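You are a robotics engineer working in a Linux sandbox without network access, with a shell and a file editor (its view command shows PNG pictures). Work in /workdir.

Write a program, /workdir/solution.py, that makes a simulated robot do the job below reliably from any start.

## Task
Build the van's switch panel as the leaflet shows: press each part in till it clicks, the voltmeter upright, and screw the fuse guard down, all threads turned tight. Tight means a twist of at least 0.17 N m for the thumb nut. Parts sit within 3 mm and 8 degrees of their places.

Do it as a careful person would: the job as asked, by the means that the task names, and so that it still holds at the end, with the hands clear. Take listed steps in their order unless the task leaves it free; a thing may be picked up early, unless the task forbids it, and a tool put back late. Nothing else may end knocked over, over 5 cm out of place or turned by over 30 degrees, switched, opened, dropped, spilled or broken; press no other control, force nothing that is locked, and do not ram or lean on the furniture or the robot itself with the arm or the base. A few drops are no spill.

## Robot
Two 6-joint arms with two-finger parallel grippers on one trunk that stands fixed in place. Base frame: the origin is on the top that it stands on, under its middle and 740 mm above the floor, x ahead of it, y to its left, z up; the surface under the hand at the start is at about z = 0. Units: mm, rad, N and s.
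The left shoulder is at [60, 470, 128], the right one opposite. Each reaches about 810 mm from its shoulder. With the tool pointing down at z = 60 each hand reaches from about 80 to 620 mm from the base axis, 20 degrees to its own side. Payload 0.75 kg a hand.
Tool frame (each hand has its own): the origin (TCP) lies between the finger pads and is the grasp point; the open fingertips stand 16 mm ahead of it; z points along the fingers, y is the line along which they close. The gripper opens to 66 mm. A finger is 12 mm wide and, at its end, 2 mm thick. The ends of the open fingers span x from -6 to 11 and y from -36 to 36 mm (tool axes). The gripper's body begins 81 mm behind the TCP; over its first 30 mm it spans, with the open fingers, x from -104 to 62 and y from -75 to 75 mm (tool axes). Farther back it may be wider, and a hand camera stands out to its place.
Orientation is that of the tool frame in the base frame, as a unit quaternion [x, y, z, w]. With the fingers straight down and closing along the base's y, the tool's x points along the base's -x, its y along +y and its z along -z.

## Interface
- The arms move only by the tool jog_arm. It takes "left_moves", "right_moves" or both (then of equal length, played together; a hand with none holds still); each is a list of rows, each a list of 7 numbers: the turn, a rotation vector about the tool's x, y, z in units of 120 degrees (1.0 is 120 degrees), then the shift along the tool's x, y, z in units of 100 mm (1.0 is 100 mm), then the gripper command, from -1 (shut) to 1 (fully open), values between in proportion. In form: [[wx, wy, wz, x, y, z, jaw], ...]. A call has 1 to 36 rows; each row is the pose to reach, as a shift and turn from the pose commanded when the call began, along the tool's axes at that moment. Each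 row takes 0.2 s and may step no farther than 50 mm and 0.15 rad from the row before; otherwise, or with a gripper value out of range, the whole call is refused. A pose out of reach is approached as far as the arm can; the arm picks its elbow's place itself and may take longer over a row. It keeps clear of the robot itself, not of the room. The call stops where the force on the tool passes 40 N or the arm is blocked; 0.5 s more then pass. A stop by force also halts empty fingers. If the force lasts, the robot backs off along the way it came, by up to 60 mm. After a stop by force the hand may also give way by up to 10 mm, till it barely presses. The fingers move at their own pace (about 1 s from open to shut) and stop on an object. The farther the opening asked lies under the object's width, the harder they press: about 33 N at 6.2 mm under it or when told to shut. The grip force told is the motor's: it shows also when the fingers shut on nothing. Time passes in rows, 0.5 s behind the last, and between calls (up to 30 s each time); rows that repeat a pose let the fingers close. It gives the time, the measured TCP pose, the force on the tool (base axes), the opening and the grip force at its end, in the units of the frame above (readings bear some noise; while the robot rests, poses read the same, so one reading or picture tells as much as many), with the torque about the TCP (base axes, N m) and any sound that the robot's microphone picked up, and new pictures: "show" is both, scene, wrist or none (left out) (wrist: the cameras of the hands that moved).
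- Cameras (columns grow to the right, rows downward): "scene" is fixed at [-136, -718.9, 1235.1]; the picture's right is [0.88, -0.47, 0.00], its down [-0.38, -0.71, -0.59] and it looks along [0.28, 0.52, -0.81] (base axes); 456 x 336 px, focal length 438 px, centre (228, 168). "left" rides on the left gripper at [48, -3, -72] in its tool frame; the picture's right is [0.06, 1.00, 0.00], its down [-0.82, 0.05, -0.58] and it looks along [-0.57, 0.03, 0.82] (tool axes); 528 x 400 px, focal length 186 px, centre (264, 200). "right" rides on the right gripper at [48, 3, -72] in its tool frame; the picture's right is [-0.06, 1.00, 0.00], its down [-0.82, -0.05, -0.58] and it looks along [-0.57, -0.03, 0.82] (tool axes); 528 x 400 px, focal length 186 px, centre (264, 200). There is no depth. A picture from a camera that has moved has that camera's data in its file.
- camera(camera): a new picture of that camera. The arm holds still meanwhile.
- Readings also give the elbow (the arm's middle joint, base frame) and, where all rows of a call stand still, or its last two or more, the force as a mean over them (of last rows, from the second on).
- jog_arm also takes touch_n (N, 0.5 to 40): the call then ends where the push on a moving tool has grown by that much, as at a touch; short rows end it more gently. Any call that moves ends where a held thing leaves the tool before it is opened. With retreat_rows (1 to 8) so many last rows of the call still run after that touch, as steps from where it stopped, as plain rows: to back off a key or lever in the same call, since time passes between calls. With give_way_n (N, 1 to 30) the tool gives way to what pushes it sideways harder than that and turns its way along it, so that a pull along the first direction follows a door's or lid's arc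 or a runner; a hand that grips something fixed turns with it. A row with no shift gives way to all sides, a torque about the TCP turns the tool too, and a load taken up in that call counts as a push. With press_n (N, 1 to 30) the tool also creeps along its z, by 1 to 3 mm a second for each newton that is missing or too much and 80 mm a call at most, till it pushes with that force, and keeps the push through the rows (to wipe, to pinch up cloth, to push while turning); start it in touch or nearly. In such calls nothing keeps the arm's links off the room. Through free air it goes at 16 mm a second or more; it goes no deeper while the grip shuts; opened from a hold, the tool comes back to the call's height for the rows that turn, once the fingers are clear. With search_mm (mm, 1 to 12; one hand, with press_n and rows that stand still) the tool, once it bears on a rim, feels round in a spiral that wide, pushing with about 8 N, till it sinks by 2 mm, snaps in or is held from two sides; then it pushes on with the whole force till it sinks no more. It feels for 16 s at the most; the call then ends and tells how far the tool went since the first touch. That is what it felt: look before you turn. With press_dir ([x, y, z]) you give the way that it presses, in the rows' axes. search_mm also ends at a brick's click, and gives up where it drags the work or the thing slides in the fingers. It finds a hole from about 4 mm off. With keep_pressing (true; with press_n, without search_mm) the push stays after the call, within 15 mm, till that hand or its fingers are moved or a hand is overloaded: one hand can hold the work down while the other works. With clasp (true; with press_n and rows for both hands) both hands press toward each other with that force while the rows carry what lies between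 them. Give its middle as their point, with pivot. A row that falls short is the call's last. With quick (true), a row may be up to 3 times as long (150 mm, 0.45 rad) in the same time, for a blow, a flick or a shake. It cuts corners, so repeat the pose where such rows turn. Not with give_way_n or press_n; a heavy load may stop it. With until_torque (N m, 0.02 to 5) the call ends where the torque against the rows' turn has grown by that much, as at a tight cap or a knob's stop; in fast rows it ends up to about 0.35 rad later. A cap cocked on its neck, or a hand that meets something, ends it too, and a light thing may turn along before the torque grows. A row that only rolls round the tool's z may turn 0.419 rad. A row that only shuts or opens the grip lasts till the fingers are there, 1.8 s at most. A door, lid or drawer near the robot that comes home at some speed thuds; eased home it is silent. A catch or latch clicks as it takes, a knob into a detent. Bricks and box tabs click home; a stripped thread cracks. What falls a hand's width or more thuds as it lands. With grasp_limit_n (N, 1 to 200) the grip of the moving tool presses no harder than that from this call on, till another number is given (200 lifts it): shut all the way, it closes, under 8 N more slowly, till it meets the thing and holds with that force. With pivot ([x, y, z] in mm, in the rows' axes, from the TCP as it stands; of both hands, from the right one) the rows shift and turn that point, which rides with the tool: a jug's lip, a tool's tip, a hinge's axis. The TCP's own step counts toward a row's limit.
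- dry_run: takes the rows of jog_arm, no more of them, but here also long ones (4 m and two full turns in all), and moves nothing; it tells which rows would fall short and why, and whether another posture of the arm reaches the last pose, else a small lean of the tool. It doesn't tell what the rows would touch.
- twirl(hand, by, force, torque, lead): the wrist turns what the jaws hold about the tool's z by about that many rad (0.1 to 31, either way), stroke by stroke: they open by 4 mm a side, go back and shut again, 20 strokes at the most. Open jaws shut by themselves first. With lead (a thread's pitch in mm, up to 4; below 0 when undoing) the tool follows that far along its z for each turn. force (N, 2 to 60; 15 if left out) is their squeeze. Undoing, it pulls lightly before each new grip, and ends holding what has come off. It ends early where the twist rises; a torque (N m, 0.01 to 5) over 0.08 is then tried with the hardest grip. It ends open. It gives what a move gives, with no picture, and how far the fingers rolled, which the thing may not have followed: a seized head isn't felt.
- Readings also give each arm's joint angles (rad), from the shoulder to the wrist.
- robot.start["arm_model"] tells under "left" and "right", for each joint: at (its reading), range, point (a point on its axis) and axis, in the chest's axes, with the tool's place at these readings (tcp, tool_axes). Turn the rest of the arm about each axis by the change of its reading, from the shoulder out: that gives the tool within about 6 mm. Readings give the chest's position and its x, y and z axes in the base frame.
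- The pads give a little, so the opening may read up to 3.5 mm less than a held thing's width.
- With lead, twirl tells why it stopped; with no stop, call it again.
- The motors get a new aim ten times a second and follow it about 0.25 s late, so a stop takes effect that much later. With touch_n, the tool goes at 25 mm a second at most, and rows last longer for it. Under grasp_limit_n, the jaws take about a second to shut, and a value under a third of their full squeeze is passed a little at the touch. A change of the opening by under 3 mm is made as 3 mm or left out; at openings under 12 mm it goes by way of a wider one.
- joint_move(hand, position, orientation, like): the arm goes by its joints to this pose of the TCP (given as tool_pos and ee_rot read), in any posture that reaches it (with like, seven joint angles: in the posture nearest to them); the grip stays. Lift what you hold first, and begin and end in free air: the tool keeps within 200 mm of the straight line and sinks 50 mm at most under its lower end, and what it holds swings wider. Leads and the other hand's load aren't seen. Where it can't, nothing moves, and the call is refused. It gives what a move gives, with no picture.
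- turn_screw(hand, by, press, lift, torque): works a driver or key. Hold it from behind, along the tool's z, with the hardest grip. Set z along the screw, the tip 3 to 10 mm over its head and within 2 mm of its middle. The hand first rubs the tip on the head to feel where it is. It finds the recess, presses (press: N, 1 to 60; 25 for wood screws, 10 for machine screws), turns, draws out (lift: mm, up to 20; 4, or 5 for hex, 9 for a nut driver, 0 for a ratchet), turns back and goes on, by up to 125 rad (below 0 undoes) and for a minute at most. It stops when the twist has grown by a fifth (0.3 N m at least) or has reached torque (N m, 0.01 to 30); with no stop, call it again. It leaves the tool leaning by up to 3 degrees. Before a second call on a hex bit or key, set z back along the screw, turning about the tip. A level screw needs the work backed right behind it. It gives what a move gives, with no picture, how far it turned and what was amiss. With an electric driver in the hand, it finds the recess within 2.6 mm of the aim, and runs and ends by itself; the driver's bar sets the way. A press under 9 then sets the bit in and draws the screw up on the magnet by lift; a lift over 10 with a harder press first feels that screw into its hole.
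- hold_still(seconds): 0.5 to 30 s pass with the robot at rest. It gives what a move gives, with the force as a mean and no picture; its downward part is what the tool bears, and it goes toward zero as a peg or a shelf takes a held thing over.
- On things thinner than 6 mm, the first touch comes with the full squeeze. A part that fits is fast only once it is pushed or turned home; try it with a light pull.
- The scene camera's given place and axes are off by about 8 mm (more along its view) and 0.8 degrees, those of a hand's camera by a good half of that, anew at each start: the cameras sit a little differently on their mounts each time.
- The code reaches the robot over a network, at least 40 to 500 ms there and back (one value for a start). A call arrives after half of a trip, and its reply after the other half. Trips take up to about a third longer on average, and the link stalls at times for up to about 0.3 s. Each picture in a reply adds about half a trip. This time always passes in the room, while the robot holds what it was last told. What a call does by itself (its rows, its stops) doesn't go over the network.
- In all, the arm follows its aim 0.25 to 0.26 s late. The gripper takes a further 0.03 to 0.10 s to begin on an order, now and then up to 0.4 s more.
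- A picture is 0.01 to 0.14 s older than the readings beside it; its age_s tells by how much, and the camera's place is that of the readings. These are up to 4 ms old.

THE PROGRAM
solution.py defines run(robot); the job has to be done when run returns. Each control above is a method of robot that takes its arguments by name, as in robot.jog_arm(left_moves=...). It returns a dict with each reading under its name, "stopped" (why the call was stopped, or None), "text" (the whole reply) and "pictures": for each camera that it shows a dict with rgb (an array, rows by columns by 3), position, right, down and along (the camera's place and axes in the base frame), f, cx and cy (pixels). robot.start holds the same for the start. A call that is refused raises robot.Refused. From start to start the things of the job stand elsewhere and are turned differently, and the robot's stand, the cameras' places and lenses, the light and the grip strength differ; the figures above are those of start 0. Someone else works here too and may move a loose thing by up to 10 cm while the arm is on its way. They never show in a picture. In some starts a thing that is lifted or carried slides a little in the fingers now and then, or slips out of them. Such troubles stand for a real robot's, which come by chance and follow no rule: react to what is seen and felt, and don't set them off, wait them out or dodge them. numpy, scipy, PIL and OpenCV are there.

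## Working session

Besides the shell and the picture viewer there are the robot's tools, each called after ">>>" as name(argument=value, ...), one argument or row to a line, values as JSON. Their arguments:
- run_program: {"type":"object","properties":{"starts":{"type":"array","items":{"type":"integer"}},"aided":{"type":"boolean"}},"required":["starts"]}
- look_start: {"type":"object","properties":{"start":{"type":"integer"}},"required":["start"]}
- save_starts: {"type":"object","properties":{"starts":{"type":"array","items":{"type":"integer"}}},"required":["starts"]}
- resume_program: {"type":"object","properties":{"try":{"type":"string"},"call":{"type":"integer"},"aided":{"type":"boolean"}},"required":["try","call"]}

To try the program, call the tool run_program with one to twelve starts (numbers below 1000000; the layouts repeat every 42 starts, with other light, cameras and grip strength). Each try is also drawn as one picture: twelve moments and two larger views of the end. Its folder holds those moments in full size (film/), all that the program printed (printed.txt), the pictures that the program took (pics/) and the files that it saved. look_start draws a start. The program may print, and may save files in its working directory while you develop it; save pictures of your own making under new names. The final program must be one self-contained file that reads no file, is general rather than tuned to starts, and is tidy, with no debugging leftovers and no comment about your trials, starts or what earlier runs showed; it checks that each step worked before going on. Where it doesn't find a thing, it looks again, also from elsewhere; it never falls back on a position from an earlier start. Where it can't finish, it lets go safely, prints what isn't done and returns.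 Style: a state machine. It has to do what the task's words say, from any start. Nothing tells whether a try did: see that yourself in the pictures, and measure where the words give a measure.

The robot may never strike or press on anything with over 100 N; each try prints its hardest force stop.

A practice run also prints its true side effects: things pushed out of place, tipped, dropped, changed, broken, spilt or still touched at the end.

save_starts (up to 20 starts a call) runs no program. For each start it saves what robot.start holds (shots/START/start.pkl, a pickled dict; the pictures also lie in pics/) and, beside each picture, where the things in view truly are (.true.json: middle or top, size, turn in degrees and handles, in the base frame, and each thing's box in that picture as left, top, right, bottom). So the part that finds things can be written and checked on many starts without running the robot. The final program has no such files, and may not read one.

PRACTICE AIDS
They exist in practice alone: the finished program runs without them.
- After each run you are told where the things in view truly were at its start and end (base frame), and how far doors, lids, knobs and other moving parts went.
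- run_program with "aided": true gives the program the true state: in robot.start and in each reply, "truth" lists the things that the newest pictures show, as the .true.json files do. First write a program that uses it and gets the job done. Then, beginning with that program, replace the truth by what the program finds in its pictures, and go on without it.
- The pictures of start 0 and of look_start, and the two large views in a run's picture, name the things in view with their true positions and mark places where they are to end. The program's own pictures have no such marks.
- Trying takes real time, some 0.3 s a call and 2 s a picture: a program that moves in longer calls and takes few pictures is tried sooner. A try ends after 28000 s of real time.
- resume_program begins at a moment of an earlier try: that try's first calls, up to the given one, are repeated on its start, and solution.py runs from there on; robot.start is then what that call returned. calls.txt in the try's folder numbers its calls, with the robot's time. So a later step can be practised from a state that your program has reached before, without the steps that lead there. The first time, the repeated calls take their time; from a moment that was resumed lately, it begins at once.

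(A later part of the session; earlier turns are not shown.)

```bash
cd /workdir && cat src/h_plan.py && cat exp/fb.py exp/full.py && cat build.py && cat dev.py
```

```text
# ----------------------------------------------------------------------------------------------
# Choosing grasps
# ----------------------------------------------------------------------------------------------

APPROACH, LIFT, FINGER_ROOM = 32.0, 30.0, 10.0
REST_SPOTS = ([(-112, y) for y in range(-240, 241, 60)] + [(-195, y) for y in (-120, -40, 40, 120)]
              + [(x, y) for x in (-50, 40) for y in (-290, -225, 225, 290)])
REGRASP_EFFORT, STEEPEST_LEAN = 3.0, 57.0


@dataclass(eq=False)
class Grasp:
    """The tool's pose in a part's frame, the part's width between the fingers, and their room around it.

    Only a square grasp, with the pads flat on the part, is fit to take it to its seat.
    """
    tool: np.ndarray
    width: float
    room: float = FINGER_ROOM
    square: bool = True

    @property
    def tilt(self):
        return lean(-self.tool[:3, 2])


def grasp_at(frame, depth, width, middle=PAD_MIDDLE):
    """The grasp along a frame's x, from its z, with its origin so deep behind the fingertips."""
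    return Grasp(frame @ turn_deg(2, 90) @ DOWN @ shift(-middle, 0, depth - FINGERTIP), width)


def grasps_of(part):
    """Grasps across the guard, and along the x of other parts, so that these can be tipped upright."""
    if part.kind == "guard":
        return [grasp_at(shift(-32, 0, 0) @ turn_deg(2, -90) @ turn_deg(0, tilt), 5, GUARD[1])
                for tilt in (0, -12, 12, -24, 24)]
    grasps = []
    for tilt in np.arange(180, -180, -15 if part.round else -7.5):
        tilted = turn_deg(0, tilt)
        sine, cosine = tilted[2, 1:3]
        if part.kind == "rocker":
            grasps.append(grasp_at(shift(0, 0, 6.2) @ tilted, 7, 43.2))
        elif part.kind == "fuse":
            aside = np.sign(sine) * (1.9 - 5 * abs(cosine)) * (abs(sine) > 0.3)
            grasps.append(grasp_at(shift(0, aside, 4.4 - 2.4 * cosine) @ tilted, 0, 18.9))
        elif part.kind == "module" and abs(tilt) < 120:
            grasps.append(grasp_at(shift(0, 0, 11.5) @ tilted, 6, 35.6))
        elif part.kind == "module":
            grasps.append(grasp_at(shift(0, 0, -9) @ tilted, 5, 27.7))
        elif part.kind == "knob":
            grasps.append(grasp_at(tilted, 4, 24))
        else:
            grasps.append(grasp_at(shift(0, 0, 1.5) @ tilted, 5, 25, PAD_MIDDLE if tilt else 0))
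    return grasps


def makeshift_grasps(part):
    """For a part in a tight spot: the usual grasps with less room, and pinches from above any way round."""
    less = shift(0, 0, 0 if part.kind == "fuse" else -2.5)
    grasps = [Grasp(grasp.tool @ less, grasp.width, FINGER_ROOM / 2) for grasp in grasps_of(part)]
    ground = max(carry(part.place, part.hull)[:, 2].min(), floor_height(part.place[:3, 3]))
    depth = min(4, part.place[2, 3] - ground - 0.4)
    for yaw, aside, tilt in itertools.product(range(0, 360, 15), (0, -4, 4), (0, -20, 20, -38, 38)):
        frame = shift(*part.place[:3, 3]) @ turn_deg(2, yaw) @ shift(0, aside, 0)
        across = carry(inverse(frame) @ part.place, part.hull)[:, 0]
        frame = frame @ shift((across.min() + across.max()) / 2, 0, abs(tilt) / 12) @ turn_deg(0, tilt)
        if np.ptp(across) < FULL_OPENING - FINGER_ROOM:
            grasps.append(Grasp(grasp_at(inverse(part.place) @ frame, depth, 0).tool, np.ptp(across), 6, False))
    return grasps


def alike_turns(part, place):
    """The turns about its own axis, in degrees, that leave a part's shape as it is."""
    if not part.round:
        return 0, 180
    return np.degrees(np.arctan2(-place[2, 0], place[2, 1])) + np.arange(0, 360, 15)


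def standing(part, turned, height):
    """A turned pose of a part, with its lowest point at some height."""
    return shift(0, 0, height - carry(turned, part.hull)[:, 2].min()) @ turned


def effort(arm, scene, tool, opening, gap, margin=4.0):
    """How awkward it is to have the open hand at a pose and to come and go; infinite if it cannot be."""
    if lean(-tool[:3, 2]) > STEEPEST_LEAN:
        return np.inf
    postures = []
    for place in (tool, tool @ shift(0, 0, -APPROACH), shift(0, 0, LIFT) @ tool):
        postures.append(arm.posture(place, opening))
        if postures[-1] is None or abs(postures[-1] - postures[0]).max() > 0.6:
            return np.inf
    fingers = scene.slack(moved(tool, finger_pair(opening)), 6)
    if fingers < gap or scene.slack(moved(tool, BODY_BALLS), 5) < margin or arm.slack(scene, postures[1], opening, 5, False) < margin:
        return np.inf
    q = postures[0]
    return ((lean(-tool[:3, 2]) / 45) ** 2 + max(0, 0.5 - arm.linkage.room(q)) * 3 + max(0, 0.7 - q[4]) * 2
            + max(0, -0.3 - q[2]) + max(0, gap + 2 - fingers) / 3)


def easiest(ways):
    """Of tuples that begin with an effort, the one with the least; None if none can be done."""
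    return min((way for way in ways if np.isfinite(way[0])), key=lambda way: way[0], default=None)


class Planner:
    """Finds the ways to take one part to its seat: at once, or by putting it down in a better pose."""

    def __init__(self, arms, bench, part, held=False):
        self.arms, self.part = arms, part
        self.scene = bench.scene(part)
        self.grasps = grasps_of(part)
        self.gap = -0.2 if part.kind == "fuse" else 0.8
        self.held = held
        self.steepest = {"nut": 4, "module": 22, "knob": 22}.get(part.kind, 62) + 3 * held
        self.seat_way, self.rest_way, self.outlook = map(cache, (self.seat_way, self.rest_way, self.outlook))

    def effort(self, arm, grasp, place):
        """The grasp that the hand has in fact is allowed closer to things than the planned ones."""
        gap, margin = (self.gap - 1.5, 0.5) if self.held and grasp not in self.grasps else (self.gap, 4.0)
        return effort(arm, self.scene, place @ grasp.tool, grasp.width + grasp.room, gap, margin)

    def seat_way(self, arm, grasp, dial):
        """(effort, pose) of the best way round in which to hold the part to its seat, or None."""
        part = self.part
        if not grasp.square or grasp.tilt > self.steepest:
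            return None
        turns = alike_turns(part, part.seat) if dial is None else (-dial,)
        return easiest((1.5 * self.effort(arm, grasp, shift(0, 0, part.leeway) @ seat), seat)
                       for seat in (part.seat @ turn_deg(2, angle) for angle in turns))

    def outlook(self, spot, yaw, tilt):
        """The effort that remains once the part rests in a pose; infinite if there is no room for it."""
        place = settled(self.part, shift(*spot, 30) @ turn_deg(2, yaw) @ turn_deg(0, tilt))
        balls = moved(shift(0, 0, 3) @ place, self.part.balls)
        if self.scene.slack(balls, 3) < 2.9 or np.ptp(floor_height(balls[:, :3] + (0, 0, 100))) > 0:
            return np.inf
        picks = self.picks(self.grasps, place, None)
        way = self.direct(picks) or easiest((8 + cost + grasp.tilt / 10 + abs(spot[1]) / 100,)
                                            for cost, _, grasp, _, _ in picks)
        return REGRASP_EFFORT + way[0] if way else np.inf

    def rests(self, arm, grasp, tilt):
        """The ways to let go of the part so that it comes to rest with some tilt: (effort, pose)."""
        part = self.part
        releases = [(0, 0), (0, 4)] if part.kind == "guard" else [(0, 0), (6, 0), (-6, 0), (12, 0), (-12, 0), (0, 4)]
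        tipped = [(abs(askew) / 12 + drop / 2, standing(part, turn_deg(0, tilt + askew), drop)) for askew, drop in releases]
        for spot, yaw in itertools.product(REST_SPOTS, range(0, 360, 30)):
            stand = shift(*spot, floor_height(np.r_[spot, 100])) @ turn_deg(2, yaw)
            for cost, place in tipped:
                cost += self.effort(arm, grasp, stand @ place)
                if np.isfinite(cost):
                    alike_yaw = 0 if part.round and tilt == 0 else (yaw + 180 * (tilt < 0)) % (360 if tilt else 180)
                    yield cost + self.outlook(spot, alike_yaw, abs(tilt)), stand @ place
                    break

    def rest_way(self, arm, grasp):
        """(effort, pose) of the best place in which to let go of the part for another grasp, or None."""
        upright = None if self.part.kind == "fuse" else easiest(self.rests(arm, grasp, 0))
        if upright or self.part.kind == "guard":
            return upright
        return easiest(way for tilt in (90, -90) for way in self.rests(arm, grasp, tilt))

    def makeshift_rest(self, arm, grasp):
        """(effort, pose) of a place in which to set the part down however it hangs in the fingers, or None."""
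        ways = []
        for spot, yaw, tilt in itertools.product(REST_SPOTS, range(0, 360, 45), (0, -25, 25)):
            hanging = turn_deg(2, yaw) @ turn_deg(1, tilt) @ DOWN @ inverse(grasp.tool)
            hanging[:3, 3] = (*spot, 0)
            place = standing(self.part, hanging, floor_height(np.r_[spot, 100]) + 3)
            if self.scene.slack(moved(shift(0, 0, 12) @ place, self.part.balls), 15) > 14:
                ways.append((self.effort(arm, grasp, place) + 20, place))
        return easiest(ways)

    def picks(self, grasps, place, dial):
        """Each way to pick the part up from a pose: (effort, arm, grasp, alike pose, dial)."""
        picks = []
        for grasp in grasps:
            for angle in alike_turns(self.part, place) if grasp.square else (0,):
                alike = place @ turn_deg(2, angle)
                tool = alike @ grasp.tool
                if lean(-tool[:3, 2]) <= STEEPEST_LEAN and abs(tool[2, 1]) < (0.3 if self.part.round else 0.8):
                    picks += [(self.effort(arm, grasp, alike) + 3 * abs(tool[2, 1]), arm, grasp, alike,
                               None if dial is None else dial - angle) for arm in self.arms]
        return [pick for pick in picks if np.isfinite(pick[0])]

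    def direct(self, picks):
        """The best of some picks after which the part can go straight to its seat, or None."""
        return easiest((cost + way[0], arm, grasp, alike, dial) for cost, arm, grasp, alike, dial in picks
                       if (way := self.seat_way(arm, grasp, dial)))

    @staticmethod
    def varied(picks):
        """The easiest picks that differ in the arm, the tilt or the side that the camera is on."""
        kinds = {}
        for pick in sorted(picks, key=lambda pick: pick[0]):
            _, arm, grasp, _, _ = pick
            kinds.setdefault((arm, round(grasp.tilt / 15 + 0.1), grasp.tool[2, 0] > 0), pick)
        return kinds.values()

    def fresh(self, picks):
        """Picks made dearer for each like one that was tried on the part, and dropped after three."""
        for cost, arm, grasp, alike, dial in picks:
            steps = [difference(tool, alike @ grasp.tool) for tool in self.part.picks]
            tries = sum(length(step[:3]) < 0.3 and length(step[3:]) < 20 for step in steps)
            if tries < 3:
                yield cost + 1.5 * tries ** 2, arm, grasp, alike, dial

    def pick(self):
        """The pick to begin with, or None. As a last resort the fingers may brush what lies around."""
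        part = self.part
        for grasps, overlap in ((self.grasps, 0), (makeshift_grasps(part), 0), (makeshift_grasps(part), 1.2)):
            self.gap -= overlap
            picks = list(self.fresh(self.picks(grasps, part.place, part.dial)))
            best = self.direct(picks)
            bound = REGRASP_EFFORT + (3 if part.kind == "fuse" else 0.5)
            for cost, arm, grasp, alike, dial in self.varied(picks):
                if best is None or cost + bound < best[0]:
                    way = self.rest_way(arm, grasp) or not grasp.square and self.makeshift_rest(arm, grasp)
                    best = easiest(filter(None, [best, way and (cost + way[0], arm, grasp, alike, dial)]))
            if best:
                return best
        return None


import os
START=int(os.getcwd().split('start')[-1])
class Exp(Job):
    def land(self):
        h=Job.land(self); arm,part=self.arm,self.part
        if (START+self.bench.parts.index(part))%2==0:
            arm.push([self.at_goal(h-1)]*8, self.goal[:3,3], np.minimum(np.arange(2,17,2),14))
            log('lower',-1,(arm.tool-self.at_goal(0))[:3,3],arm.force,arm.sounds)
            look=self.look(); e=self.held_place(); p,q=fit_in_hand(part,e,look); dev.fit('held',part,p,look,q,difference(e,p),arm.opening)
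        return h
    def choose(self):
        if not getattr(self,'cut',0):
            self.cut=1
            for p in self.bench.parts:
                if p.kind!='fuse': p.done=True
        return Job.choose(self)
def run(robot):
    robot=dev.Rec(robot); job=Exp(robot); dev.G['_g']['Exp']=Exp
    dev.STATE['stop']=lambda j,n: (dev.STATE.get('t') or 0)>1300
    try: job.run(job.calibrate)
    finally: dev.save()
def run(robot):
    robot=dev.Rec(robot); job=Job(robot)
    try: job.run(job.calibrate)
    finally: dev.save()
import glob,sys,re
raw=''.join(open(f).read() for f in sorted(glob.glob('/workdir/src/*.py'))).rstrip()+'\n'
clean=re.sub(r'(?m)^ *#dev .*\n','',raw); devsrc=re.sub(r'(?m)^( *)#dev ',r'\1',raw)
open('/workdir/core.py','w').write(clean)
if len(sys.argv)>1 and sys.argv[1]=='final': open('/workdir/solution.py','w').write(clean)
elif len(sys.argv)>1:
    open('/workdir/solution.py','w').write(devsrc+'\n\nimport sys\nsys.path.insert(0,"/workdir")\nimport dev\nlog=dev.log\ndev.hook(globals())\n'+open('/workdir/exp/'+sys.argv[1]+'.py').read())
"""development hooks: logging of views, truth"""
import pickle,numpy as np,cv2,os,time,glob
np.set_printoptions(linewidth=200,suppress=True,precision=2)
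VIEWS=[]; STATE={'truth':{},'tag':'','n':0}
class Rec:
    def __init__(s,r): s.r=r; s.start=r.start; s.Refused=r.Refused; s.note(r.start); STATE['start']={k:v for k,v in r.start.items()}; os.makedirs('v',exist_ok=True)
    def note(s,rep):
        if rep.get('truth'): STATE['truth']=rep['truth']
    def __getattr__(s,n):
        f=getattr(s.r,n)
        def g(**k):
            rep=f(**k); s.note(rep); STATE['n']+=1; STATE['t']=rep.get('t',STATE.get('t')); return rep
        return g
def hook(G):
    V=G['View']; init=V.__init__
    def new(self,picture,arm):
        init(self,picture,arm); self.id=len(VIEWS)
        cv2.imwrite(f'v/{self.id:03d}.png',np.asarray(picture['rgb'])[...,::-1],[cv2.IMWRITE_PNG_COMPRESSION,1])
        VIEWS.append(dict(id=self.id,arm=arm.name,joints=self.joints,opening=self.opening,f=self.focal,tool=self.tool,camera=self.camera,tag=STATE['tag'],truth=STATE['truth'],call=STATE['n'],cal=(arm.offsets.copy(),arm.mount_error.copy(),arm.base.copy(),arm.given_mount)))
    V.__init__=new
def tag(t): STATE['tag']=t
def save(**k): pickle.dump(dict(views=VIEWS,**k),open('dev.pkl','wb'))
def load(run):
    run=sorted(glob.glob(f"/workdir/runs/{run}*"))[0]; d=pickle.load(open(run+'/dev.pkl','rb')); d['dir']=run; return d
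def arm_of(name,cal):
    import core
    class R: start=pickle.load(open('/workdir/shots/0/start.pkl','rb'))
    a=core.Arm(R,name,[]); a.offsets,a.mount_error,a.base,a.given_mount=cal; return a
def view(d,i,cal=None):
    import core
    v=d['views'][i]; a=arm_of(v['arm'],cal or v['cal']); a.joints=v['joints']; a.opening=v['opening']
    V=core.View(dict(rgb=cv2.imread(f"{d['dir']}/v/{i:03d}.png")[...,::-1],f=v['f'],cx=264.,cy=200.),a); V.id=i; V.truth=v['truth']; V.tag=v['tag']; return V
def log(*a): print(*a,file=open('log.txt','a'))

def mark(name,arms,bench,**extra):
    st=dict(arms={a.name:{k:v for k,v in vars(a).items() if k not in('robot','linkage','reply','sightings')} for a in arms},parts=[{k:v for k,v in vars(p).items() if k in('place','done','dial','seat')} for p in bench.parts],foot=bench.foot,start=STATE['start'],extra=extra,truth=STATE['truth'])
    pickle.dump(st,open(f'mark_{name}.pkl','wb')); log('MARK',name,'call',STATE['n'])
def restore(G,robot,path):
    st=pickle.load(open(glob.glob('/workdir/runs/'+path)[0],'rb')); STATE['start']=st['start']; STATE['truth']=st['truth']
    class R: start=st['start']
    arms=[]
    for n,v in st['arms'].items():
        a=G['Arm'](R,n); vars(a).update(v); a.robot=robot; a.take_readings(robot.start); arms.append(a)
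    b=G['Bench'](st['foot']); b.foot=st['foot']
    for p,v in zip(b.parts,st['parts']): vars(p).update(v)
    return arms,b,st['extra']

# ---- job-level hooks
import io,sys
G={}
_hook=hook
def hook(g): G.update(g); G['_g']=g; _hook(g)
class _P(pickle.Pickler):
    def persistent_id(s,o):
        if isinstance(o,Rec): return 'robot'
        if isinstance(o,type) and G['_g'].get(o.__name__) is o and o.__module__ not in('collections','builtins') and not o.__module__.startswith('scipy'): return 'class '+o.__name__
    def reducer_override(s,o):
        c=type(o)
        if G['_g'].get(c.__name__) is c and c.__module__!='collections' and not c.__module__.startswith('scipy'):
            v=dict(vars(o))
            if c.__name__=='Arm': v.pop('reply',None); v['sightings']=[]
            if c.__name__=='Part': v={k:x for k,x in v.items() if k not in('hull','undersides','balls')}
            return _new,(c,),v
        return NotImplemented
def _new(c): return object.__new__(c)
def state(job,st):
    n=st.__name__; STATE['tag']=(job.part.name if job.part else '')+' '+n
    log(f"== {n} [{job.part.name if job.part else ''}] call {STATE['n']} t {STATE.get('t')} cpu {time.process_time():.0f} view {len(VIEWS)}")
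    os.makedirs('m',exist_ok=True)
    if not os.path.exists(f"m/{STATE['n']}.pkl"):
        with open(f"m/{STATE['n']}.pkl",'wb') as f: _P(f).dump(dict(job=job,state=n,truth=STATE['truth']))
    if STATE.get('stop') and STATE['stop'](job,n): raise SystemExit
def unpickle(path,robot,g):
    class U(pickle.Unpickler):
        def persistent_load(s,p): return robot if p=='robot' else g.get(p[6:],g['Job'])
    return U(open(glob.glob(path)[0],'rb')).load()
def resume(robot,run,call):
    g=G['_g']; d=unpickle(f'/workdir/runs/{run}*/m/{call}.pkl',robot,g); job=d['job']; STATE['n']=call; STATE['truth']=d['truth']
    for a in job.arms: a.take_readings(robot.start)
    fresh=g['Bench'](np.mean([a.base for a in job.arms],axis=0)); job.bench.fixed=fresh.fixed
    for p,f in zip(job.bench.parts,fresh.parts):
        for k,v in vars(f).items():
            if k not in('place','dial','done','decoys') or k not in vars(p): setattr(p,k,v)
    return job,getattr(job,d['state'])
NAMES={'rocker':'rocker module','fuse':'blade fuse','nut':'thumb nut','knob':'dimmer knob','guard':'fuse guard','voltmeter':'voltmeter','charger':'charging module','outlet':'outlet module'}
def truth(part,place):
    T=STATE['truth']
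    if not T: return ''
    for t in T:
        if t['name'] in('switch console','switch kit board'): STATE['O']=np.array([340,t['centre'][1],0])
    if 'O' not in STATE: return ''
    T=[t for t in T if t['name']==NAMES.get(part.kind,NAMES.get(part.name))]
    if not T: return ''
    t=min(T,key=lambda t:np.linalg.norm(t['centre']-STATE['O']-place[:3,3])); return f"truth {t['centre']-STATE['O']} yaw {t['yaw']} tilt {t['tilt']}"
def draw(part,P,look,size=150):
    from crop import crop
    import copy
    g=G['_g'] if G else vars(__import__('core')); carry=g['carry']
    V=copy.copy(look.view); V.rgb=look.rgb.clip(0,255); im,f=crop(V,P[:3,3],1.3*np.linalg.norm(part.half[1:] if part.round else part.half),size*(2 if part.kind=='guard' else 1)); im=(255*(im/255.)**.7).astype(np.uint8)
    eye=(g['inverse'](P)@V.camera)[:3,3]; pts=np.vstack([s.edges(eye,1.5 if part.kind!='guard' else 3)[0] for s in part.solids]); pts=pts[(1-g['first_hit'](part.solids,eye,pts-eye)[1])*np.linalg.norm(eye)<.5]
    for p in f(V.project(carry(P,pts))): cv2.circle(im,tuple(np.round(p*16).astype(int).clip(-1e6,1e6).astype(int)),7,(0,255,0) if 'red' in part.name or 'orange' in part.name else (0,0,255),-1,cv2.LINE_AA,4)
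    return im
def fit(kind,part,place,looks,quality,*more):
    looks=looks if isinstance(looks,list) else [looks]; os.makedirs('f',exist_ok=True)
    for L in looks:
        try: cv2.imwrite(f'f/{L.view.id:03d}_{kind}_{quality:.2f}.png',draw(part,place,L))
        except Exception as e: pass
    log(kind,f'v{looks[0].view.id if looks else None} q {quality:.2f}',place[:3,3].round(1),*more,truth(part,place))
def parts(bench): log('lost:',[p.name for p in bench.lost()])
def reply(arm,*more):
    r=arm.reply; log('reply',r['stopped'],{k:v for k,v in r.items() if not k.startswith(('left_','right_','chest','stopped')) and k not in('text','t','truth','pictures')},arm.force,arm.opening,*more)
def short(arm):
    for k,v in arm.reply.items():
        if 'out of reach' in k: log('SHORT',k[:20],v,arm.joints-arm.aim)
```

```bash
cd /workdir && cp -r src src_v7 && cat solution.py | tail -30; ls runs | tail -16; sed -n 262,280p runs/030_start56/calls.txt | cut -c1-300; cat runs/031*/printed.txt | cut -c1-600 | head -40;  cat runs/032*/printed.txt | cut -c1-600 | head -40
```

```text
import numpy as np
def run(robot):
    r=robot.jog_arm(left_moves=[[0,0,0,0,0,0,-1]]*2,show='both'); print(r['text'][:500])
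029_start7
029_start70
029_start71
029_start77
030_start47
030_start48
030_start51
030_start53
030_start54
030_start55
030_start56
030_start57
030_start70
030_start71
031_start56
032_start56
262 740.4 s jog_arm
263 744.3 s jog_arm
264 744.5 s camera
265 745.9 s jog_arm
266 747.0 s jog_arm
267 748.2 s jog_arm
268 749.3 s jog_arm
269 750.5 s jog_arm
270 752.4 s jog_arm
271 753.5 s jog_arm
272 754.5 s jog_arm
273 755.9 s jog_arm
274 758.1 s hold_still
275 759.0 s joint_move
276 761.4 s jog_arm
277 763.7 s jog_arm
278 772.0 s jog_arm
279 775.0 s jog_arm
280 779.7 s jog_arm
{'t': 753.5, 'left_tool_pos': [236.7, 129.0, 28.7], 'left_ee_rot': [0.995, -0.094, -0.013, 0.015], 'left_ft_force': [-0.2, 1.3, 0.0], 'left_moment': [-0.03, 0.03, -0.04], 'left_opening': 29.1, 'left_grip_force': 0.0, 'left_joint angles': [1.073, 0.269, 0.0, 1.918, 0.044, 0.946, -2.283], 'left_elbow': [124.9, 349.9, 401.9]}
['stopped', 'text', 'taken', 'truth', 'pictures']
t: 755.4
left_tool_pos: [237.2, 127.7, 28.9]
left_ee_rot: [0.995, -0.094, -0.011, 0.016]
left_ft_force: [-0.1, 0.7, -0.2]
left_mean force: [-0.13, 0.87, 0.26]
left_moment: [0.01, 0.0, -0.05]
left_opening: 17.9
left_grip_force: 32.8
left_joint angles: [1.075, 0.269, 0.0, 1.916, 0.044, 0.941, -2.281]
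left_elbow: [125.0, 350.1, 401.1]
right_tool_pos: [228.8, -424.7, 229.4]
right_ee_rot: [0.008, 1.0, -0.02, 0.008]
right_ft_force: [0.4, -0.2, 0.0]
right_mean force: [-0.07, 0.01, 0.01]
right_moment: [-0.01, 0.0, 0.02]
right_opening: 66.1
right_grip_force: 0.0
right_joint angles: [0.311, -0.616, 0.0, 2.115, -0.042, 1.642, 0.323]
right_elbow: [-59.1, -508.1, 407.1]
left joints allow a turn about the tool's z of: [0.698, -5.236]
chest position: [0.1, 0.0, 127.7]
chest axes: [[1.0, 0.0, 0.0], [0.0, 1.0, 0.0], [0.0, 0.0, 1.0]]
t: 754.5
left_tool_pos: [244.0, 88.1, 135.3]
left_ee_rot: [0.985, -0.103, 0.055, 0.128]
left_ft_force: [0.1, -0.8, -0.3]
left_mean force: [-1.87, 0.0, 4.48]
left_moment: [0.01, -0.02, -0.03]
left_opening: 17.1
left_grip_force: 1.4
left_joint angles: [1.1, 0.084, 0.0, 1.808, 0.056, 0.972, -2.276]
left_elbow: [98.0, 395.0, 422.0]
right_tool_pos: [228.9, -424.6, 229.4]
right_ee_rot: [0.008, 1.0, -0.02, 0.008]
right_ft_force: [-0.3, -0.7, -0.3]
right_mean force: [-0.13, 0.28, 0.27]
right_moment: [0.
```

```bash
cd /workdir && grep -n -B14 -A8 "stopped" runs/030_start56/log.txt | cut -c1-220 | head -70
```

```text
131-push 0.0 [-0.34 -0.47  5.82] [ 0.51 -0.45] [0. 0.] [0.1 1.  0.4] []
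132-push 0.0 [-0.05 -0.6   5.01] [ 0.51 -0.45] [0. 0.] [-1.   0.6  4.1] []
133-push 4.0 [-0.18 -0.73  4.86] [ 0.34 -0.3 ] [0. 0.] [-1.6  1.9 11.4] []
134-push 8.0 [-0.15 -0.84  3.14] [ 0.17 -0.15] [0. 0.] [ 0.4 -0.3 12.4] []
135-push 8.0 [-0.51 -0.7   0.33] [ 0.17 -0.15] [0. 0.] [ 0.2 -2.7 11.5] ['snap']
136-push 8.0 [-0.17 -1.01  0.32] [ 0.17 -0.15] [0. 0.] [-3.   5.8 11.8] ['snap']
137-== done [brown fuse] call 255 t 697.7 cpu 104 view 75
138-== choose [brown fuse] call 255 t 697.7 cpu 104 view 75
139-== locate [blue fuse] call 255 t 697.7 cpu 104 view 75
140-close v75 q 0.69 [-102.8  151.6   11.7] [ 0.06 -0.71 -0.46] 91 truth [-102.  153.   12.] yaw 77.0 tilt 90
141-== pick [blue fuse] call 260 t 720.1 cpu 106 view 78
142-plan 6.7 left tilt 90 lean 0 True 10.0
143-pre v78 q 0.74 [-103.3  151.8   11.4] [-0.56  0.21 -0.02] truth [-102.  153.   12.] yaw 77.0 tilt 90
144-at grasp 0.9 [ 0.3  -0.54  0.69] [-0.7  1.1 -0.2]
145:SETBACK the left arm was stopped: stopped in row 1 (left hand): the force on the tool passed its limit at 510 N (the readings are from after the stop); the commanded pose is now the measured one
146-== recover [blue fuse] call 272 t 754.5 cpu 116 view 79
147-== choose [blue fuse] call 275 t 759.0 cpu 116 view 79
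148-== locate [blue fuse] call 275 t 759.0 cpu 116 view 79
149-close v79 q 0.74 [-103.4  154.    11.7] [-0.15  2.25  0.28] 92 truth [-103.  155.   12.] yaw 97.0 tilt 90
150-== pick [blue fuse] call 280 t 779.7 cpu 118 view 82
151-plan 6.8 left tilt 98 lean 7 True 10.0
152-pre v82 q 0.75 [-103.2  154.    11.6] [ 0.16 -0.04  0.11] truth [-103.  155.   12.] yaw 97.0 tilt 90
153-at grasp 1.0 [-0.9  -0.16 -0.23] [-0.2 -0.9  0.8]
```

```bash
cd /workdir && cat > solution.py <<'E'
def run(robot):
    r=robot.jog_arm(left_moves=[[0,0,0,0,0,0,2*21/66-1]]*2); print(r['stopped'],r['left_tool_pos'],r['left_opening'],r['left_ft_force'])
E
```

```text
(no output)
```

>>> resume_program(
  try="030_start56",
  call=271,
  aided=true,
)

```text
start 56: the program ran to its end; ended at 755 s after 1 calls; force stops 0; side effects: none; picture: runs/033_start56/film.png
truly, at the start (base frame, mm): fuse guard middle [405.0, -330.0, 18.0], turned -88.0 degrees; rocker module middle [184.0, 281.0, 19.0], turned 172.0 degrees; rocker module middle [432.0, 401.0, 21.0], turned -15.0 degrees; rocker module middle [299.0, 381.0, 21.0], turned -148.0 degrees; rocker module middle [435.0, 249.0, 21.0], turned -136.0 degrees; blade fuse middle [376.0, 242.0, 12.0], turned 109.0 degrees; blade fuse middle [236.0, 176.0, 12.0], turned 3.0 degrees; blade fuse middle [231.0, 402.0, 12.0], turned -25.0 degrees; blade fuse middle [238.0, 133.0, 12.0], turned 77.0 degrees; voltmeter middle [287.0, -271.0, 26.0], turned 31.0 degrees; charging module middle [321.0, -344.0, 26.0], turned 25.0 degrees; outlet module middle [330.0, -406.0, 26.0], turned 11.0 degrees; dimmer knob middle [181.0, -288.0, 13.0], turned -163.0 degrees; thumb nut middle [459.0, -338.0, 16.0], turned 141.0 degrees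; thumb nut middle [231.0, -111.0, 16.0], turned -58.0 degrees; switch console middle [340.0, -20.0, 45.0], turned -90.0 degrees
truly, at the end (base frame, mm): fuse guard middle [405.0, -330.0, 18.0], turned -88.0 degrees; rocker module middle [183.0, 281.0, 17.0], turned -180.0 degrees; rocker module middle [432.0, 401.0, 21.0], turned -15.0 degrees; rocker module middle [299.0, 381.0, 21.0], turned -148.0 degrees; rocker module middle [435.0, 249.0, 21.0], turned -136.0 degrees; blade fuse middle [238.0, 132.0, 12.0], turned 78.0 degrees; voltmeter middle [287.0, -271.0, 26.0], turned 31.0 degrees; charging module middle [321.0, -344.0, 26.0], turned 25.0 degrees; outlet module middle [330.0, -406.0, 26.0], turned 11.0 degrees; dimmer knob middle [181.0, -288.0, 13.0], turned -163.0 degrees; thumb nut middle [459.0, -338.0, 16.0], turned 141.0 degrees; thumb nut middle [231.0, -111.0, 16.0], turned -58.0 degrees; switch kit board middle [330.0, -20.0, 11.0], turned -90.0 degrees; switch console middle [340.0, -20.0, 45.0], turned -90.0 degrees; switch panel leaflet middle [600.0, -32.0, 133.0], turned -90.0 degrees; orange t-shirt middle [398.0, -757.0, 32.0], its own corners (two of the hem, then the upper outer ends) [[337.0, -761.0, 2.0], [390.0, -755.0, 1.0], [431.0, -858.0, 1.0], [347.0, -682.0, 1.0]], the middle of its top edge [481.0, -766.0, 3.0], 18% lying open
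None [237.3, 128.0, 28.9] 21.0 [0.0, -0.3, 0.1]
```

```bash
cd /workdir && cat > solution.py <<'E'
def run(robot):
    r=robot.jog_arm(left_moves=[[0,0,0,0,0,0,2*12/66-1]]*2); print(r['stopped'],r['left_tool_pos'],r['left_opening'],r['left_ft_force'],r['left_grip_force'])
E
```

```text
(no output)
```

>>> resume_program(
  try="030_start56",
  call=271,
  aided=true,
)

```text
start 56: the program ran to its end; ended at 755 s after 1 calls; force stops 1, the hardest at 510 N; side effects: none; picture: runs/034_start56/film.png
truly, at the start (base frame, mm): fuse guard middle [405.0, -330.0, 18.0], turned -88.0 degrees; rocker module middle [184.0, 281.0, 19.0], turned 172.0 degrees; rocker module middle [432.0, 401.0, 21.0], turned -15.0 degrees; rocker module middle [299.0, 381.0, 21.0], turned -148.0 degrees; rocker module middle [435.0, 249.0, 21.0], turned -136.0 degrees; blade fuse middle [376.0, 242.0, 12.0], turned 109.0 degrees; blade fuse middle [236.0, 176.0, 12.0], turned 3.0 degrees; blade fuse middle [231.0, 402.0, 12.0], turned -25.0 degrees; blade fuse middle [238.0, 133.0, 12.0], turned 77.0 degrees; voltmeter middle [287.0, -271.0, 26.0], turned 31.0 degrees; charging module middle [321.0, -344.0, 26.0], turned 25.0 degrees; outlet module middle [330.0, -406.0, 26.0], turned 11.0 degrees; dimmer knob middle [181.0, -288.0, 13.0], turned -163.0 degrees; thumb nut middle [459.0, -338.0, 16.0], turned 141.0 degrees; thumb nut middle [231.0, -111.0, 16.0], turned -58.0 degrees; switch console middle [340.0, -20.0, 45.0], turned -90.0 degrees
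truly, at the end (base frame, mm): fuse guard middle [405.0, -330.0, 18.0], turned -88.0 degrees; rocker module middle [183.0, 281.0, 17.0], turned -180.0 degrees; rocker module middle [432.0, 401.0, 21.0], turned -15.0 degrees; rocker module middle [300.0, 381.0, 21.0], turned -148.0 degrees; rocker module middle [435.0, 249.0, 21.0], turned -136.0 degrees; blade fuse middle [237.0, 135.0, 12.0], turned 97.0 degrees; voltmeter middle [287.0, -271.0, 26.0], turned 31.0 degrees; charging module middle [321.0, -344.0, 26.0], turned 25.0 degrees; outlet module middle [330.0, -406.0, 26.0], turned 11.0 degrees; dimmer knob middle [181.0, -288.0, 13.0], turned -163.0 degrees; thumb nut middle [459.0, -338.0, 16.0], turned 141.0 degrees; thumb nut middle [231.0, -111.0, 16.0], turned -58.0 degrees; switch console middle [340.0, -20.0, 45.0], turned -90.0 degrees; switch kit board middle [330.0, -20.0, 11.0], turned -90.0 degrees; switch panel leaflet middle [600.0, -32.0, 133.0], turned -90.0 degrees; orange t-shirt middle [398.0, -757.0, 32.0], its own corners (two of the hem, then the upper outer ends) [[337.0, -761.0, 2.0], [390.0, -755.0, 1.0], [431.0, -858.0, 1.0], [347.0, -682.0, 1.0]], the middle of its top edge [481.0, -766.0, 3.0], 18% lying open
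stopped in row 1 (left hand): the force on the tool passed its limit at 510 N (the readings are from after the stop); the commanded pose is now the measured one [244.0, 88.1, 135.3] 17.9 [0.1, -0.8, -0.3] 0.0
```

```bash
cd /workdir && cat fu.py; python3 fu.py 030 | cut -c1-250 | head -70
```

```text
import sys,glob,re
for f in sorted(glob.glob(f'/workdir/runs/{sys.argv[1]}*/log.txt')):
    name=f.split('/')[-2][9:]; part=None; out=[]; cur=None
    for l in open(f):
        m=re.match(r'== (\w+) \[(.*?)\] call (\d+)',l)
        if m:
            st,part,call=m.groups()
            if 'fuse' in part and st=='insert': cur=[f'{name} {part[:3]} c{call}']; out.append(cur); low=None
            if 'fuse' in part and st=='press' and cur is not None: cur.append('P')
            if 'fuse' in part and st=='done' and cur is not None: cur.append('OK')
            if 'fuse' in part and st=='pick' and cur is not None and cur[-1]!='OK': cur.append('pick')
            continue
        if not part or 'fuse' not in part or cur is None: continue
        num=lambda s:[float(x) for x in re.findall(r'-?\d+\.?\d*(?:e-?\d+)?',s)]
        if l.startswith('lower'):
            v=num(l); s=f'{"H" if v[0]<0 else "L"}({v[1]:.1f},{v[2]:.1f},{v[3]:.1f}|{v[4]:.0f},{v[5]:.0f},{v[6]:.0f})'
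            if cur[-1].startswith('L') and s[0]=='L': cur[-1]=s
            else: cur.append(s)
        elif l.startswith('console'): v=num(l); cur.append(f'e({v[0]:.1f},{v[1]:.1f},{v[2]:.1f})')
        elif l.startswith(('seat','close')) and cur[-1]!='OK' and 'truth' in l and len(cur)<11:
            t=num(l.split('truth')[1]); v=num(l.split('q ')[1]); cur.append(f'z{t[2]:.0f}t{t[4]:.0f}')
        elif l.startswith('push') and cur[-1].startswith('P'):
            v=num(l); cur[-1]=f'P({v[2]:.1f},{v[3]:.1f},{v[0]:.0f}N)'
    for c in out: print(' '.join(c[:12]),'...' +c[-1] if len(c)>12 else '')
47 ora c88 e(-0.5,-0.6,0.4) L(-0.1,0.5,6.2|-0,1,4) z62t17 P(-1.0,0.1,20N) OK 
47 red c163 e(-0.5,-0.2,-0.5) L(0.8,-0.2,7.1|1,-2,2) H(1.5,-0.9,5.5|3,3,10) z61t8 P(-0.9,-0.9,16N) OK 
47 bro c239 e(-0.4,-0.3,-0.6) L(0.0,-0.1,6.3|-0,-0,5) z62t14 P(1.0,2.6,24N) z59t1 P(-0.6,-0.0,12N) OK 
47 blu c340 e(0.1,-0.5,0.5) L(0.4,-1.4,5.5|-1,0,3) H(-0.0,-0.3,1.1|2,-4,16) z58t2 P(-1.8,0.3,16N) OK 
48 ora c80 e(0.1,0.1,-0.1) L(0.1,-0.0,6.5|-2,0,3) H(0.3,0.4,2.2|2,-3,16) z58t1 P(0.7,0.2,16N) OK 
48 red c134 e(-0.0,0.1,-0.5) L(-0.4,-0.5,7.3|-3,0,2) z62t21 P(3.1,3.0,20N) z59t2 P(-0.2,2.6,24N) z59t1 pick 
48 red c213 e(-0.5,0.8,-0.2) L(1.2,-0.9,5.1|0,2,10) z61t13 P(1.1,2.9,24N) z59t1 P(0.7,2.9,22N) z59t1 pick 
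48 red c296 e(-0.9,0.9,0.0) L(0.1,-0.7,5.1|-1,0,6) z61t16 P(1.1,-0.0,20N) OK 
48 bro c376 e(-0.8,1.1,-0.7) L(-0.4,0.8,8.3|-0,-1,1) H(0.1,0.3,2.2|-1,3,15) z59t1 P(1.3,0.1,12N) OK 
48 blu c450 e(-0.9,1.1,-0.7) L(0.3,0.1,6.8|-2,1,4) z62t15 P(-0.2,0.1,20N) OK 
51 ora c64 e(-0.0,0.1,-0.4) L(-0.1,-1.0,6.2|-2,3,1) z62t20 P(0.3,2.5,20N) z59t1 P(-0.2,2.1,24N) z59t1 pick 
51 ora c146 z68t18 pick 
51 ora c164 e(-0.8,0.3,5.9) L(0.8,-0.6,8.4|-1,2,8) z66t79 z66t79 pick z66t79 z66t79 pick 
51 ora c210 e(-0.2,0.9,1.1) L(-0.8,-0.2,9.1|-6,1,6) z67t90 z67t90 pick z12t90 pick z12t90 pick 
51 ora c287 e(0.0,0.0,0.0) L(2.8,-0.8,11.6|-3,4,17) z68t13 z68t13 pick 
51 ora c317 e(-0.9,0.6,6.1) L(1.4,0.2,3.6|0,1,4) z69t18 P(-2.0,11.0,10N) z67t5 pick 
51 ora c367 e(0.0,0.0,0.0) L(3.1,-1.1,15.0|-5,10,26) z65t99 z65t99 z65t99 
53 ora c86 e(-0.5,-0.6,0.2) L(-0.4,-0.8,6.6|0,0,4) z62t20 P(-1.1,0.3,16N) OK 
53 red c159 e(-0.1,-0.3,0.1) L(-0.5,-0.6,6.7|-2,3,3) H(-0.3,-0.9,3.7|-1,0,15) z59t1 P(-0.3,0.2,12N) OK 
53 bro c210 e(-0.1,-0.4,0.2) L(0.5,-0.2,6.2|-2,4,3) z62t13 P(-0.5,0.2,20N) OK 
53 blu c285 e(0.2,-0.4,0.4) L(-0.1,-0.6,6.5|2,-5,1) H(-0.0,-0.7,2.3|-0,0,16) z59t1 P(-0.3,0.5,16N) OK 
54 ora c84 e(0.1,-0.0,-0.1) L(-1.2,-0.5,5.8|-2,-0,6) H(-1.1,0.3,3.9|2,-2,12) z60t4 P(-0.7,0.1,24N) OK 
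54 red c161 e(0.4,0.1,-0.2) L(0.9,-0.8,7.2|-2,0,4) z62t17 P(0.9,-0.1,16N) OK 
54 bro c231 e(0.1,0.2,-0.2) L(-0.2,-0.4,7.4|-1,0,2) H(-0.1,-0.7,3.4|-1,0,18) z59t1 P(-0.9,-0.0,20N) OK 
54 blu c304 e(0.0,0.2,-0.2) L(-0.3,-0.6,5.7|-2,4,3) z62t10 P(-0.1,-0.2,22N) OK 
55 ora c60 e(-0.5,-0.0,0.4) L(0.2,-0.5,6.4|-3,3,3) z61t4 P(0.0,0.4,16N) OK 
55 red c113 e(-0.6,-1.7,0.8) L(-0.2,-1.0,6.1|-3,0,4) H(-0.3,-1.0,4.2|-2,1,20) z60t0 P(-1.4,0.8,16N) OK 
55 bro c188 e(0.1,-1.2,1.2) L(0.1,-0.4,4.1|-3,2,5) z62t15 P(-0.7,3.4,22N) z59t1 P(0.0,0.5,20N) OK 
55 blu c291 e(0.1,-1.2,1.2) L(0.1,-0.0,4.8|-1,4,2) H(-0.1,-0.6,1.8|0,1,18) z59t1 P(-0.8,0.9,20N) OK 
56 ora c65 e(-0.6,-0.5,0.5) L(-0.0,-0.9,9.6|-2,1,7) H(-0.3,-0.8,6.8|-1,0,20) z59t5 P(-0.3,-0.1,16N) OK 
56 red c144 e(-0.0,-0.8,0.3) L(0.2,1.1,5.0|-4,5,7) z61t19 P(-0.3,0.2,16N) OK 
56 bro c221 e(-0.1,-0.7,0.8) L(-0.0,-0.0,6.5|-2,1,3) H(-0.1,-0.1,4.7|2,-3,12) z61t0 P(-1.0,0.3,8N) OK 
56 blu c318 e(0.5,-0.9,0.9) L(-1.5,-1.4,8.5|-0,2,-0) z61t15 P(1.4,0.5,24N) OK 
57 ora c65 e(0.2,-0.3,-0.2) L(-0.0,-0.8,5.2|-3,1,5) z62t4 P(0.5,2.6,24N) z59t1 P(0.3,0.1,26N) OK 
57 red c137 e(0.0,-0.7,-1.3) L(-0.2,0.1,8.8|-1,-1,4) H(0.3,0.5,6.6|-0,-4,17) z60t7 P(0.2,2.1,26N) z59t1 P(1.1,-0.2,20N) OK 
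57 bro c236 e(0.2,0.2,-0.8) L(1.0,0.1,6.8|0,-1,4) z62t15 P(0.1,2.7,20N) z59t1 P(-0.3,2.4,26N) OK 
57 blu c333 e(0.1,0.2,-0.9) L(0.5,0.0,8.6|-1,-0,4) H(0.6,0.3,4.8|0,0,18) z59t4 P(0.4,-0.5,16N) OK 
70 ora c63 e(-0.1,-0.1,0.1) L(-0.9,-1.3,6.1|-2,1,3) H(-0.7,-0.6,5.2|3,-4,11) z61t15 P(-0.2,0.5,20N) OK 
70 red c234 e(-0.0,0.2,0.1) L(0.4,-0.2,6.9|-1,1,2) z62t16 P(-0.3,0.3,20N) OK 
70 bro c336 e(0.3,0.8,0.7) L(-0.1,0.9,6.2|-3,-1,3) H(0.1,-0.5,4.1|4,5,9) z60t1 P(0.6,0.8,8N) OK 
70 blu c408 e(-0.1,0.8,0.5) L(0.0,0.2,7.4|-0,0,3) z63t19 P(0.2,3.3,20N) z59t0 P(-0.4,3.3,24N) 
71 ora c83 e(-0.3,-0.4,0.4) L(-0.2,0.2,5.8|-1,2,5) z62t14 P(-0.5,-0.0,20N) OK 
71 red c150 e(0.1,-0.4,0.4) L(-0.3,-1.0,6.1|0,1,4) H(-0.0,0.2,1.2|1,-4,15) z56t0 P(0.2,-0.2,30N) z56t0 P(-0.7,-0.1,32N) z56t0 pick 
71 red c244 z64t5 P(0.1,7.1,20N) z63t4 P(-1.0,7.2,26N) z63t4 pick 
71 red c314 e(0.0,0.0,0.0) L(-1.1,0.8,9.5|-7,11,10) H(-1.2,0.5,8.9|-6,9,22) z65t7 z65t7 pick z65t7 P(-0.4,8.3,26N) z64t4 pick pick 
71 red c415 z76t10 
```

```bash
cd /workdir && show(){ awk -v p="$2" '/^== /{on=index($0,"["p"]")>0} on' runs/$1/log.txt | grep -E "^(push|seat|close|SETB|== press)" | cut -c1-130 | sed -n "$3"; }; show 030_start48 "red fuse" 2,34p; echo; show 030_start57 "red fuse" 2,34p;  echo; show 030_start70 "blue fuse" 2,34p
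```

```text
closed 17.8 18.9 [1.8  0.9  0.14]
seat v61 q 0.66 [-46.2  71.8  60.7] [-0.    0.31  0.01  2.85  0.15  5.02] truth [-46.  71.  62.] yaw 90.0 tilt 21
== press [red fuse] call 149 t 461.8 cpu 75 view 62
push 0.0 [-0.14  5.07  9.2 ] [-0.18  5.75] [0. 0.] [ 0.9 -0.9  0.3] []
push 0.0 [0.14 4.57 8.67] [-0.18  5.75] [0. 0.] [ 0.5 -1.3  3.8] []
push 4.0 [-2.17  1.52  6.98] [-0.12  3.83] [0.   0.12] [-0.7  1.   5.1] []
push 4.0 [-3.19  0.18  5.89] [-0.12  3.83] [0.73 1.04] [ 0.  -3.8  7.2] []
push 4.0 [0.75 6.62 5.87] [-0.12  3.83] [2.18 2.5 ] [ 1.3 -3.   3.3] []
push 8.0 [1.76 2.88 5.05] [-0.06  1.92] [2.18 1.25] [-2.   1.9  9.6] []
push 12.0 [1.87 2.59 4.6 ] [-0.  0.] [1.61 1.25] [-1.1  5.2 16.7] []
push 16.0 [2.21 2.51 4.59] [-0.  0.] [1.   0.14] [-3.5  8.5 21.9] []
push 20.0 [1.74 3.09 2.98] [-0.  0.] [ 0.16 -0.92] [ 0.   3.2 30.5] []
SETBACK it did not click home
close v62 q 0.55 [-46.1  69.   58.1] [ 0.1  -2.82 -2.6 ] 0 truth [-46.  69.  59.] yaw 93.0 tilt 2
== press [red fuse] call 172 t 505.3 cpu 77 view 65
push 0.0 [-1.83  1.04  3.19] [-0.1   0.16] [0. 0.] [ 0.3 -1.5  3.8] []
push 0.0 [-1.32  0.83  3.19] [-0.1   0.16] [0.51 0.  ] [-1.7  2.8  2.7] []
push 4.0 [-1.    0.66  3.11] [-0.07  0.11] [0.66 0.  ] [-0.9  3.4  8.2] []
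push 8.0 [-1.03  0.55  3.11] [-0.03  0.05] [0.66 0.  ] [-4.2  4.2 13.8] []
push 12.0 [-0.95  0.53  3.11] [-0.  0.] [0.66 0.  ] [-2.9  3.7 18. ] []
push 16.0 [-1.06  0.46  3.03] [-0.  0.] [0.66 0.  ] [-4.2  6.3 24.1] []
push 18.0 [-1.23  0.45  2.87] [-0.  0.] [0.7 0. ] [-4.8  6.6 24.7] []
push 20.0 [-1.15  0.37  2.88] [-0.  0.] [0.86 0.  ] [-3.7  6.2 27.8] []
push 22.0 [-1.13  0.38  2.78] [-0.  0.] [0.96 0.  ] [-3.8  3.9 30. ] []
push 24.0 [-1.51 -0.16  2.64] [-0.  0.] [1.06 0.  ] [-3.   4.2 35. ] []
SETBACK it did not click home
close v65 q 0.63 [-45.8  68.7  58.1] [ 0.3  -0.38  0.08] 1 truth [-46.  68.  59.] yaw 92.0 tilt 1
closed 18.0 18.9 [-0.12  0.12 -0.11]
seat v71 q 0.63 [-45.2  70.5  60.9] [ 0.    0.23  0.01  1.47 -0.8   5.17] truth [-46.  69.  61.] yaw 90.0 tilt 13
== press [red fuse] call 230 t 590.6 cpu 81 view 72
push 0.0 [0.12 4.38 8.51] [0.81 3.62] [0. 0.] [ 0.1 -0.7  0.1] []
push 0.0 [-0.67  4.7   6.82] [0.81 3.62] [0. 0.] [-0.1  0.1  0.7] []
push 0.0 [-0.37  4.57  6.38] [0.81 3.62] [ 0.34 -0.05] [-1.3  1.4  1. ] []

closed 17.9 18.9 [ 0.88 -0.28 -0.13]
seat v57 q 0.55 [-46.   68.8  58.2] [ 0.01 -0.    0.   -0.23 -0.02  2.5 ] truth [-45.  70.  60.] yaw 89.0 tilt 7
== press [red fuse] call 150 t 487.9 cpu 66 view 58
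push 0.0 [-0.56  0.11  8.02] [ 0.07 -0.27] [0. 0.] [2.1 3.7 1.1] []
push 4.0 [-1.4  -1.14  3.71] [ 0.05 -0.18] [0. 0.] [1.9 3.9 2.8] []
push 4.0 [0.87 0.09 3.85] [ 0.05 -0.18] [0.31 0.  ] [-1.5 -3.3  5.9] []
push 8.0 [ 0.82 -0.06  3.85] [ 0.02 -0.09] [0.31 0.  ] [-0.2 -0.5 13.9] []
push 12.0 [0.87 0.19 3.7 ] [ 0. -0.] [0.31 0.  ] [-1.7 -3.8 16.8] []
push 16.0 [-2.44  0.01  3.3 ] [ 0. -0.] [0.31 0.  ] [-0.2 -1.  12.5] []
push 20.0 [-2.15 -0.09  3.42] [ 0. -0.] [1.32 0.  ] [-4.  -7.2 24.7] []
push 22.0 [-2.06  0.26  2.2 ] [ 0. -0.] [2.12 0.  ] [-5.3 -6.9 25.1] []
push 22.0 [-2.14  0.1   2.08] [ 0. -0.] [2.5 0. ] [-3.4 -3.5 19.8] []
push 26.0 [-2.15  0.19  2.11] [ 0. -0.] [2.5 0. ] [-4.5 -6.4 32.6] []
SETBACK it did not click home
close v58 q 0.55 [-46.2  69.5  58. ] [-0.19  0.73 -0.2 ] 1 truth [-46.  69.  59.] yaw 89.0 tilt 1
== press [red fuse] call 175 t 551.5 cpu 68 view 61
push 0.0 [-0.53  1.37  4.44] [-0.09  0.63] [0. 0.] [-0.7  0.3  0.3] []
push 0.0 [0.54 1.79 3.03] [-0.09  0.63] [0. 0.] [ 1.5 -0.9  0.1] []
push 0.0 [0.37 1.44 2.57] [-0.09  0.63] [ 0.   -0.11] [-0.2  1.3  6.2] []
push 4.0 [0.37 1.46 2.53] [-0.06  0.42] [ 0.   -0.11] [-0.4  1.  11.7] []
push 8.0 [0.46 1.47 2.54] [-0.03  0.21] [ 0.   -0.14] [-1.3  3.  15.8] []
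push 12.0 [0.48 1.12 2.51] [-0.  0.] [ 0.   -0.32] [-2.3  4.8 17.9] []
push 16.0 [0.21 1.62 2.47] [-0.  0.] [ 0.  -0.4] [ 0.8 -0.4 17. ] []
push 20.0 [ 0.67  1.26 -0.16] [-0.  0.] [ 0.   -0.84] [-0.9  4.5 23.8] ['snap']
push 20.0 [ 0.75  1.13 -0.17] [-0.  0.] [ 0.   -1.02] [-2.1  6.3 24. ] ['snap']

closed 17.8 18.9 [ 0.67  0.52 -0.34]
close v163 q 0.75 [-194.1   40.2    2. ] [ 0.45 -0.18 -0.41] 91 truth [-194.   40.    3.] yaw 30.0 tilt 90
closed 17.8 18.9 [-0.09  0.71  0.54]
seat v169 q 0.63 [-45.5 -11.2  60.9] [ 0.01 -0.27 -0.   -2.24 -0.55  5.16] truth [-46. -12.  63.] yaw 90.0 tilt 19
== press [blue fuse] call 420 t 1254.1 cpu 159 view 170
push 0.0 [ 0.13 -3.31  9.51] [ 0.61 -4.81] [0. 0.] [2.1 2.5 0.1] []
push 4.0 [ 0.1  -0.81  7.59] [ 0.41 -3.21] [ 0.   -0.35] [-0.9 -0.8  4.2] []
push 4.0 [ 0.23 -1.93  7.34] [ 0.41 -3.21] [ 0.   -1.33] [2.2 4.7 4.5] []
push 8.0 [ 0.76 -0.08  6.09] [ 0.2 -1.6] [ 0.   -1.53] [-0.6  2.1  8.7] []
push 8.0 [-0.29 -1.35  6.33] [ 0.2 -1.6] [ 0.   -1.89] [1.4 4.2 6.6] []
push 12.0 [-0.53 -0.12  4.12] [ 0. -0.] [ 0.   -1.89] [-1.2 -1.7 13.7] []
push 12.0 [-0.56 -0.01  4.12] [ 0. -0.] [ 0.   -1.89] [-0.1  0.9 19.8] []
push 16.0 [-0.46  0.32  3.33] [ 0. -0.] [ 0.   -1.89] [-1.   1.3 23.9] []
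push 20.0 [-0.45  0.23  3.33] [ 0. -0.] [ 0.   -1.89] [ 0.5  0.2 31.2] []
SETBACK it did not click home
close v170 q 0.59 [-45.8  -9.5  58.3] [-0.38  1.75 -2.56] 0 truth [-46. -10.  59.] yaw 92.0 tilt 0
== press [blue fuse] call 446 t 1299.7 cpu 161 view 173
push 0.0 [ 2.09 -0.81  5.56] [ 0.12 -0.56] [0. 0.] [-1.  -1.5  0.1] []
push 0.0 [ 1.18 -0.51  3.44] [ 0.12 -0.56] [-0.68  0.  ] [1.5 0.4 9.5] []
push 0.0 [ 1.15 -0.53  3.42] [ 0.12 -0.56] [-0.72  0.  ] [1.4 1.7 9.8] []
push 4.0 [ 1.14 -0.68  3.44] [ 0.08 -0.37] [-0.74  0.  ] [ 1.   1.9 10.9] []
push 8.0 [ 1.05 -0.4   3.37] [ 0.04 -0.19] [-0.78  0.  ] [-0.6 -2.4 14.4] []
push 12.0 [ 1.07 -0.31  3.4 ] [ 0. -0.] [-0.79  0.  ] [ 1.3 -2.3 24.4] []
push 14.0 [ 1.08 -0.35  3.37] [ 0. -0.] [-0.84  0.  ] [ 1.   0.2 25.3] []
push 16.0 [ 1.09 -0.44  3.37] [ 0. -0.] [-0.89  0.  ] [ 0.9 -0.1 27.3] []
push 18.0 [ 1.09 -0.36  3.37] [ 0. -0.] [-0.95  0.  ] [ 2.1  0.  28.9] []
push 20.0 [ 1.07 -0.34  3.37] [ 0. -0.] [-1.02  0.  ] [ 1.  -1.9 30.6] []
push 22.0 [ 1.06 -0.46  3.26] [ 0. -0.] [-1.07  0.  ] [ 1.1  0.4 31.7] []
push 24.0 [ 1.03 -0.39  3.26] [ 0. -0.] [-1.11  0.  ] [ 1.5  1.2 35.8] []
SETBACK it did not click home
```

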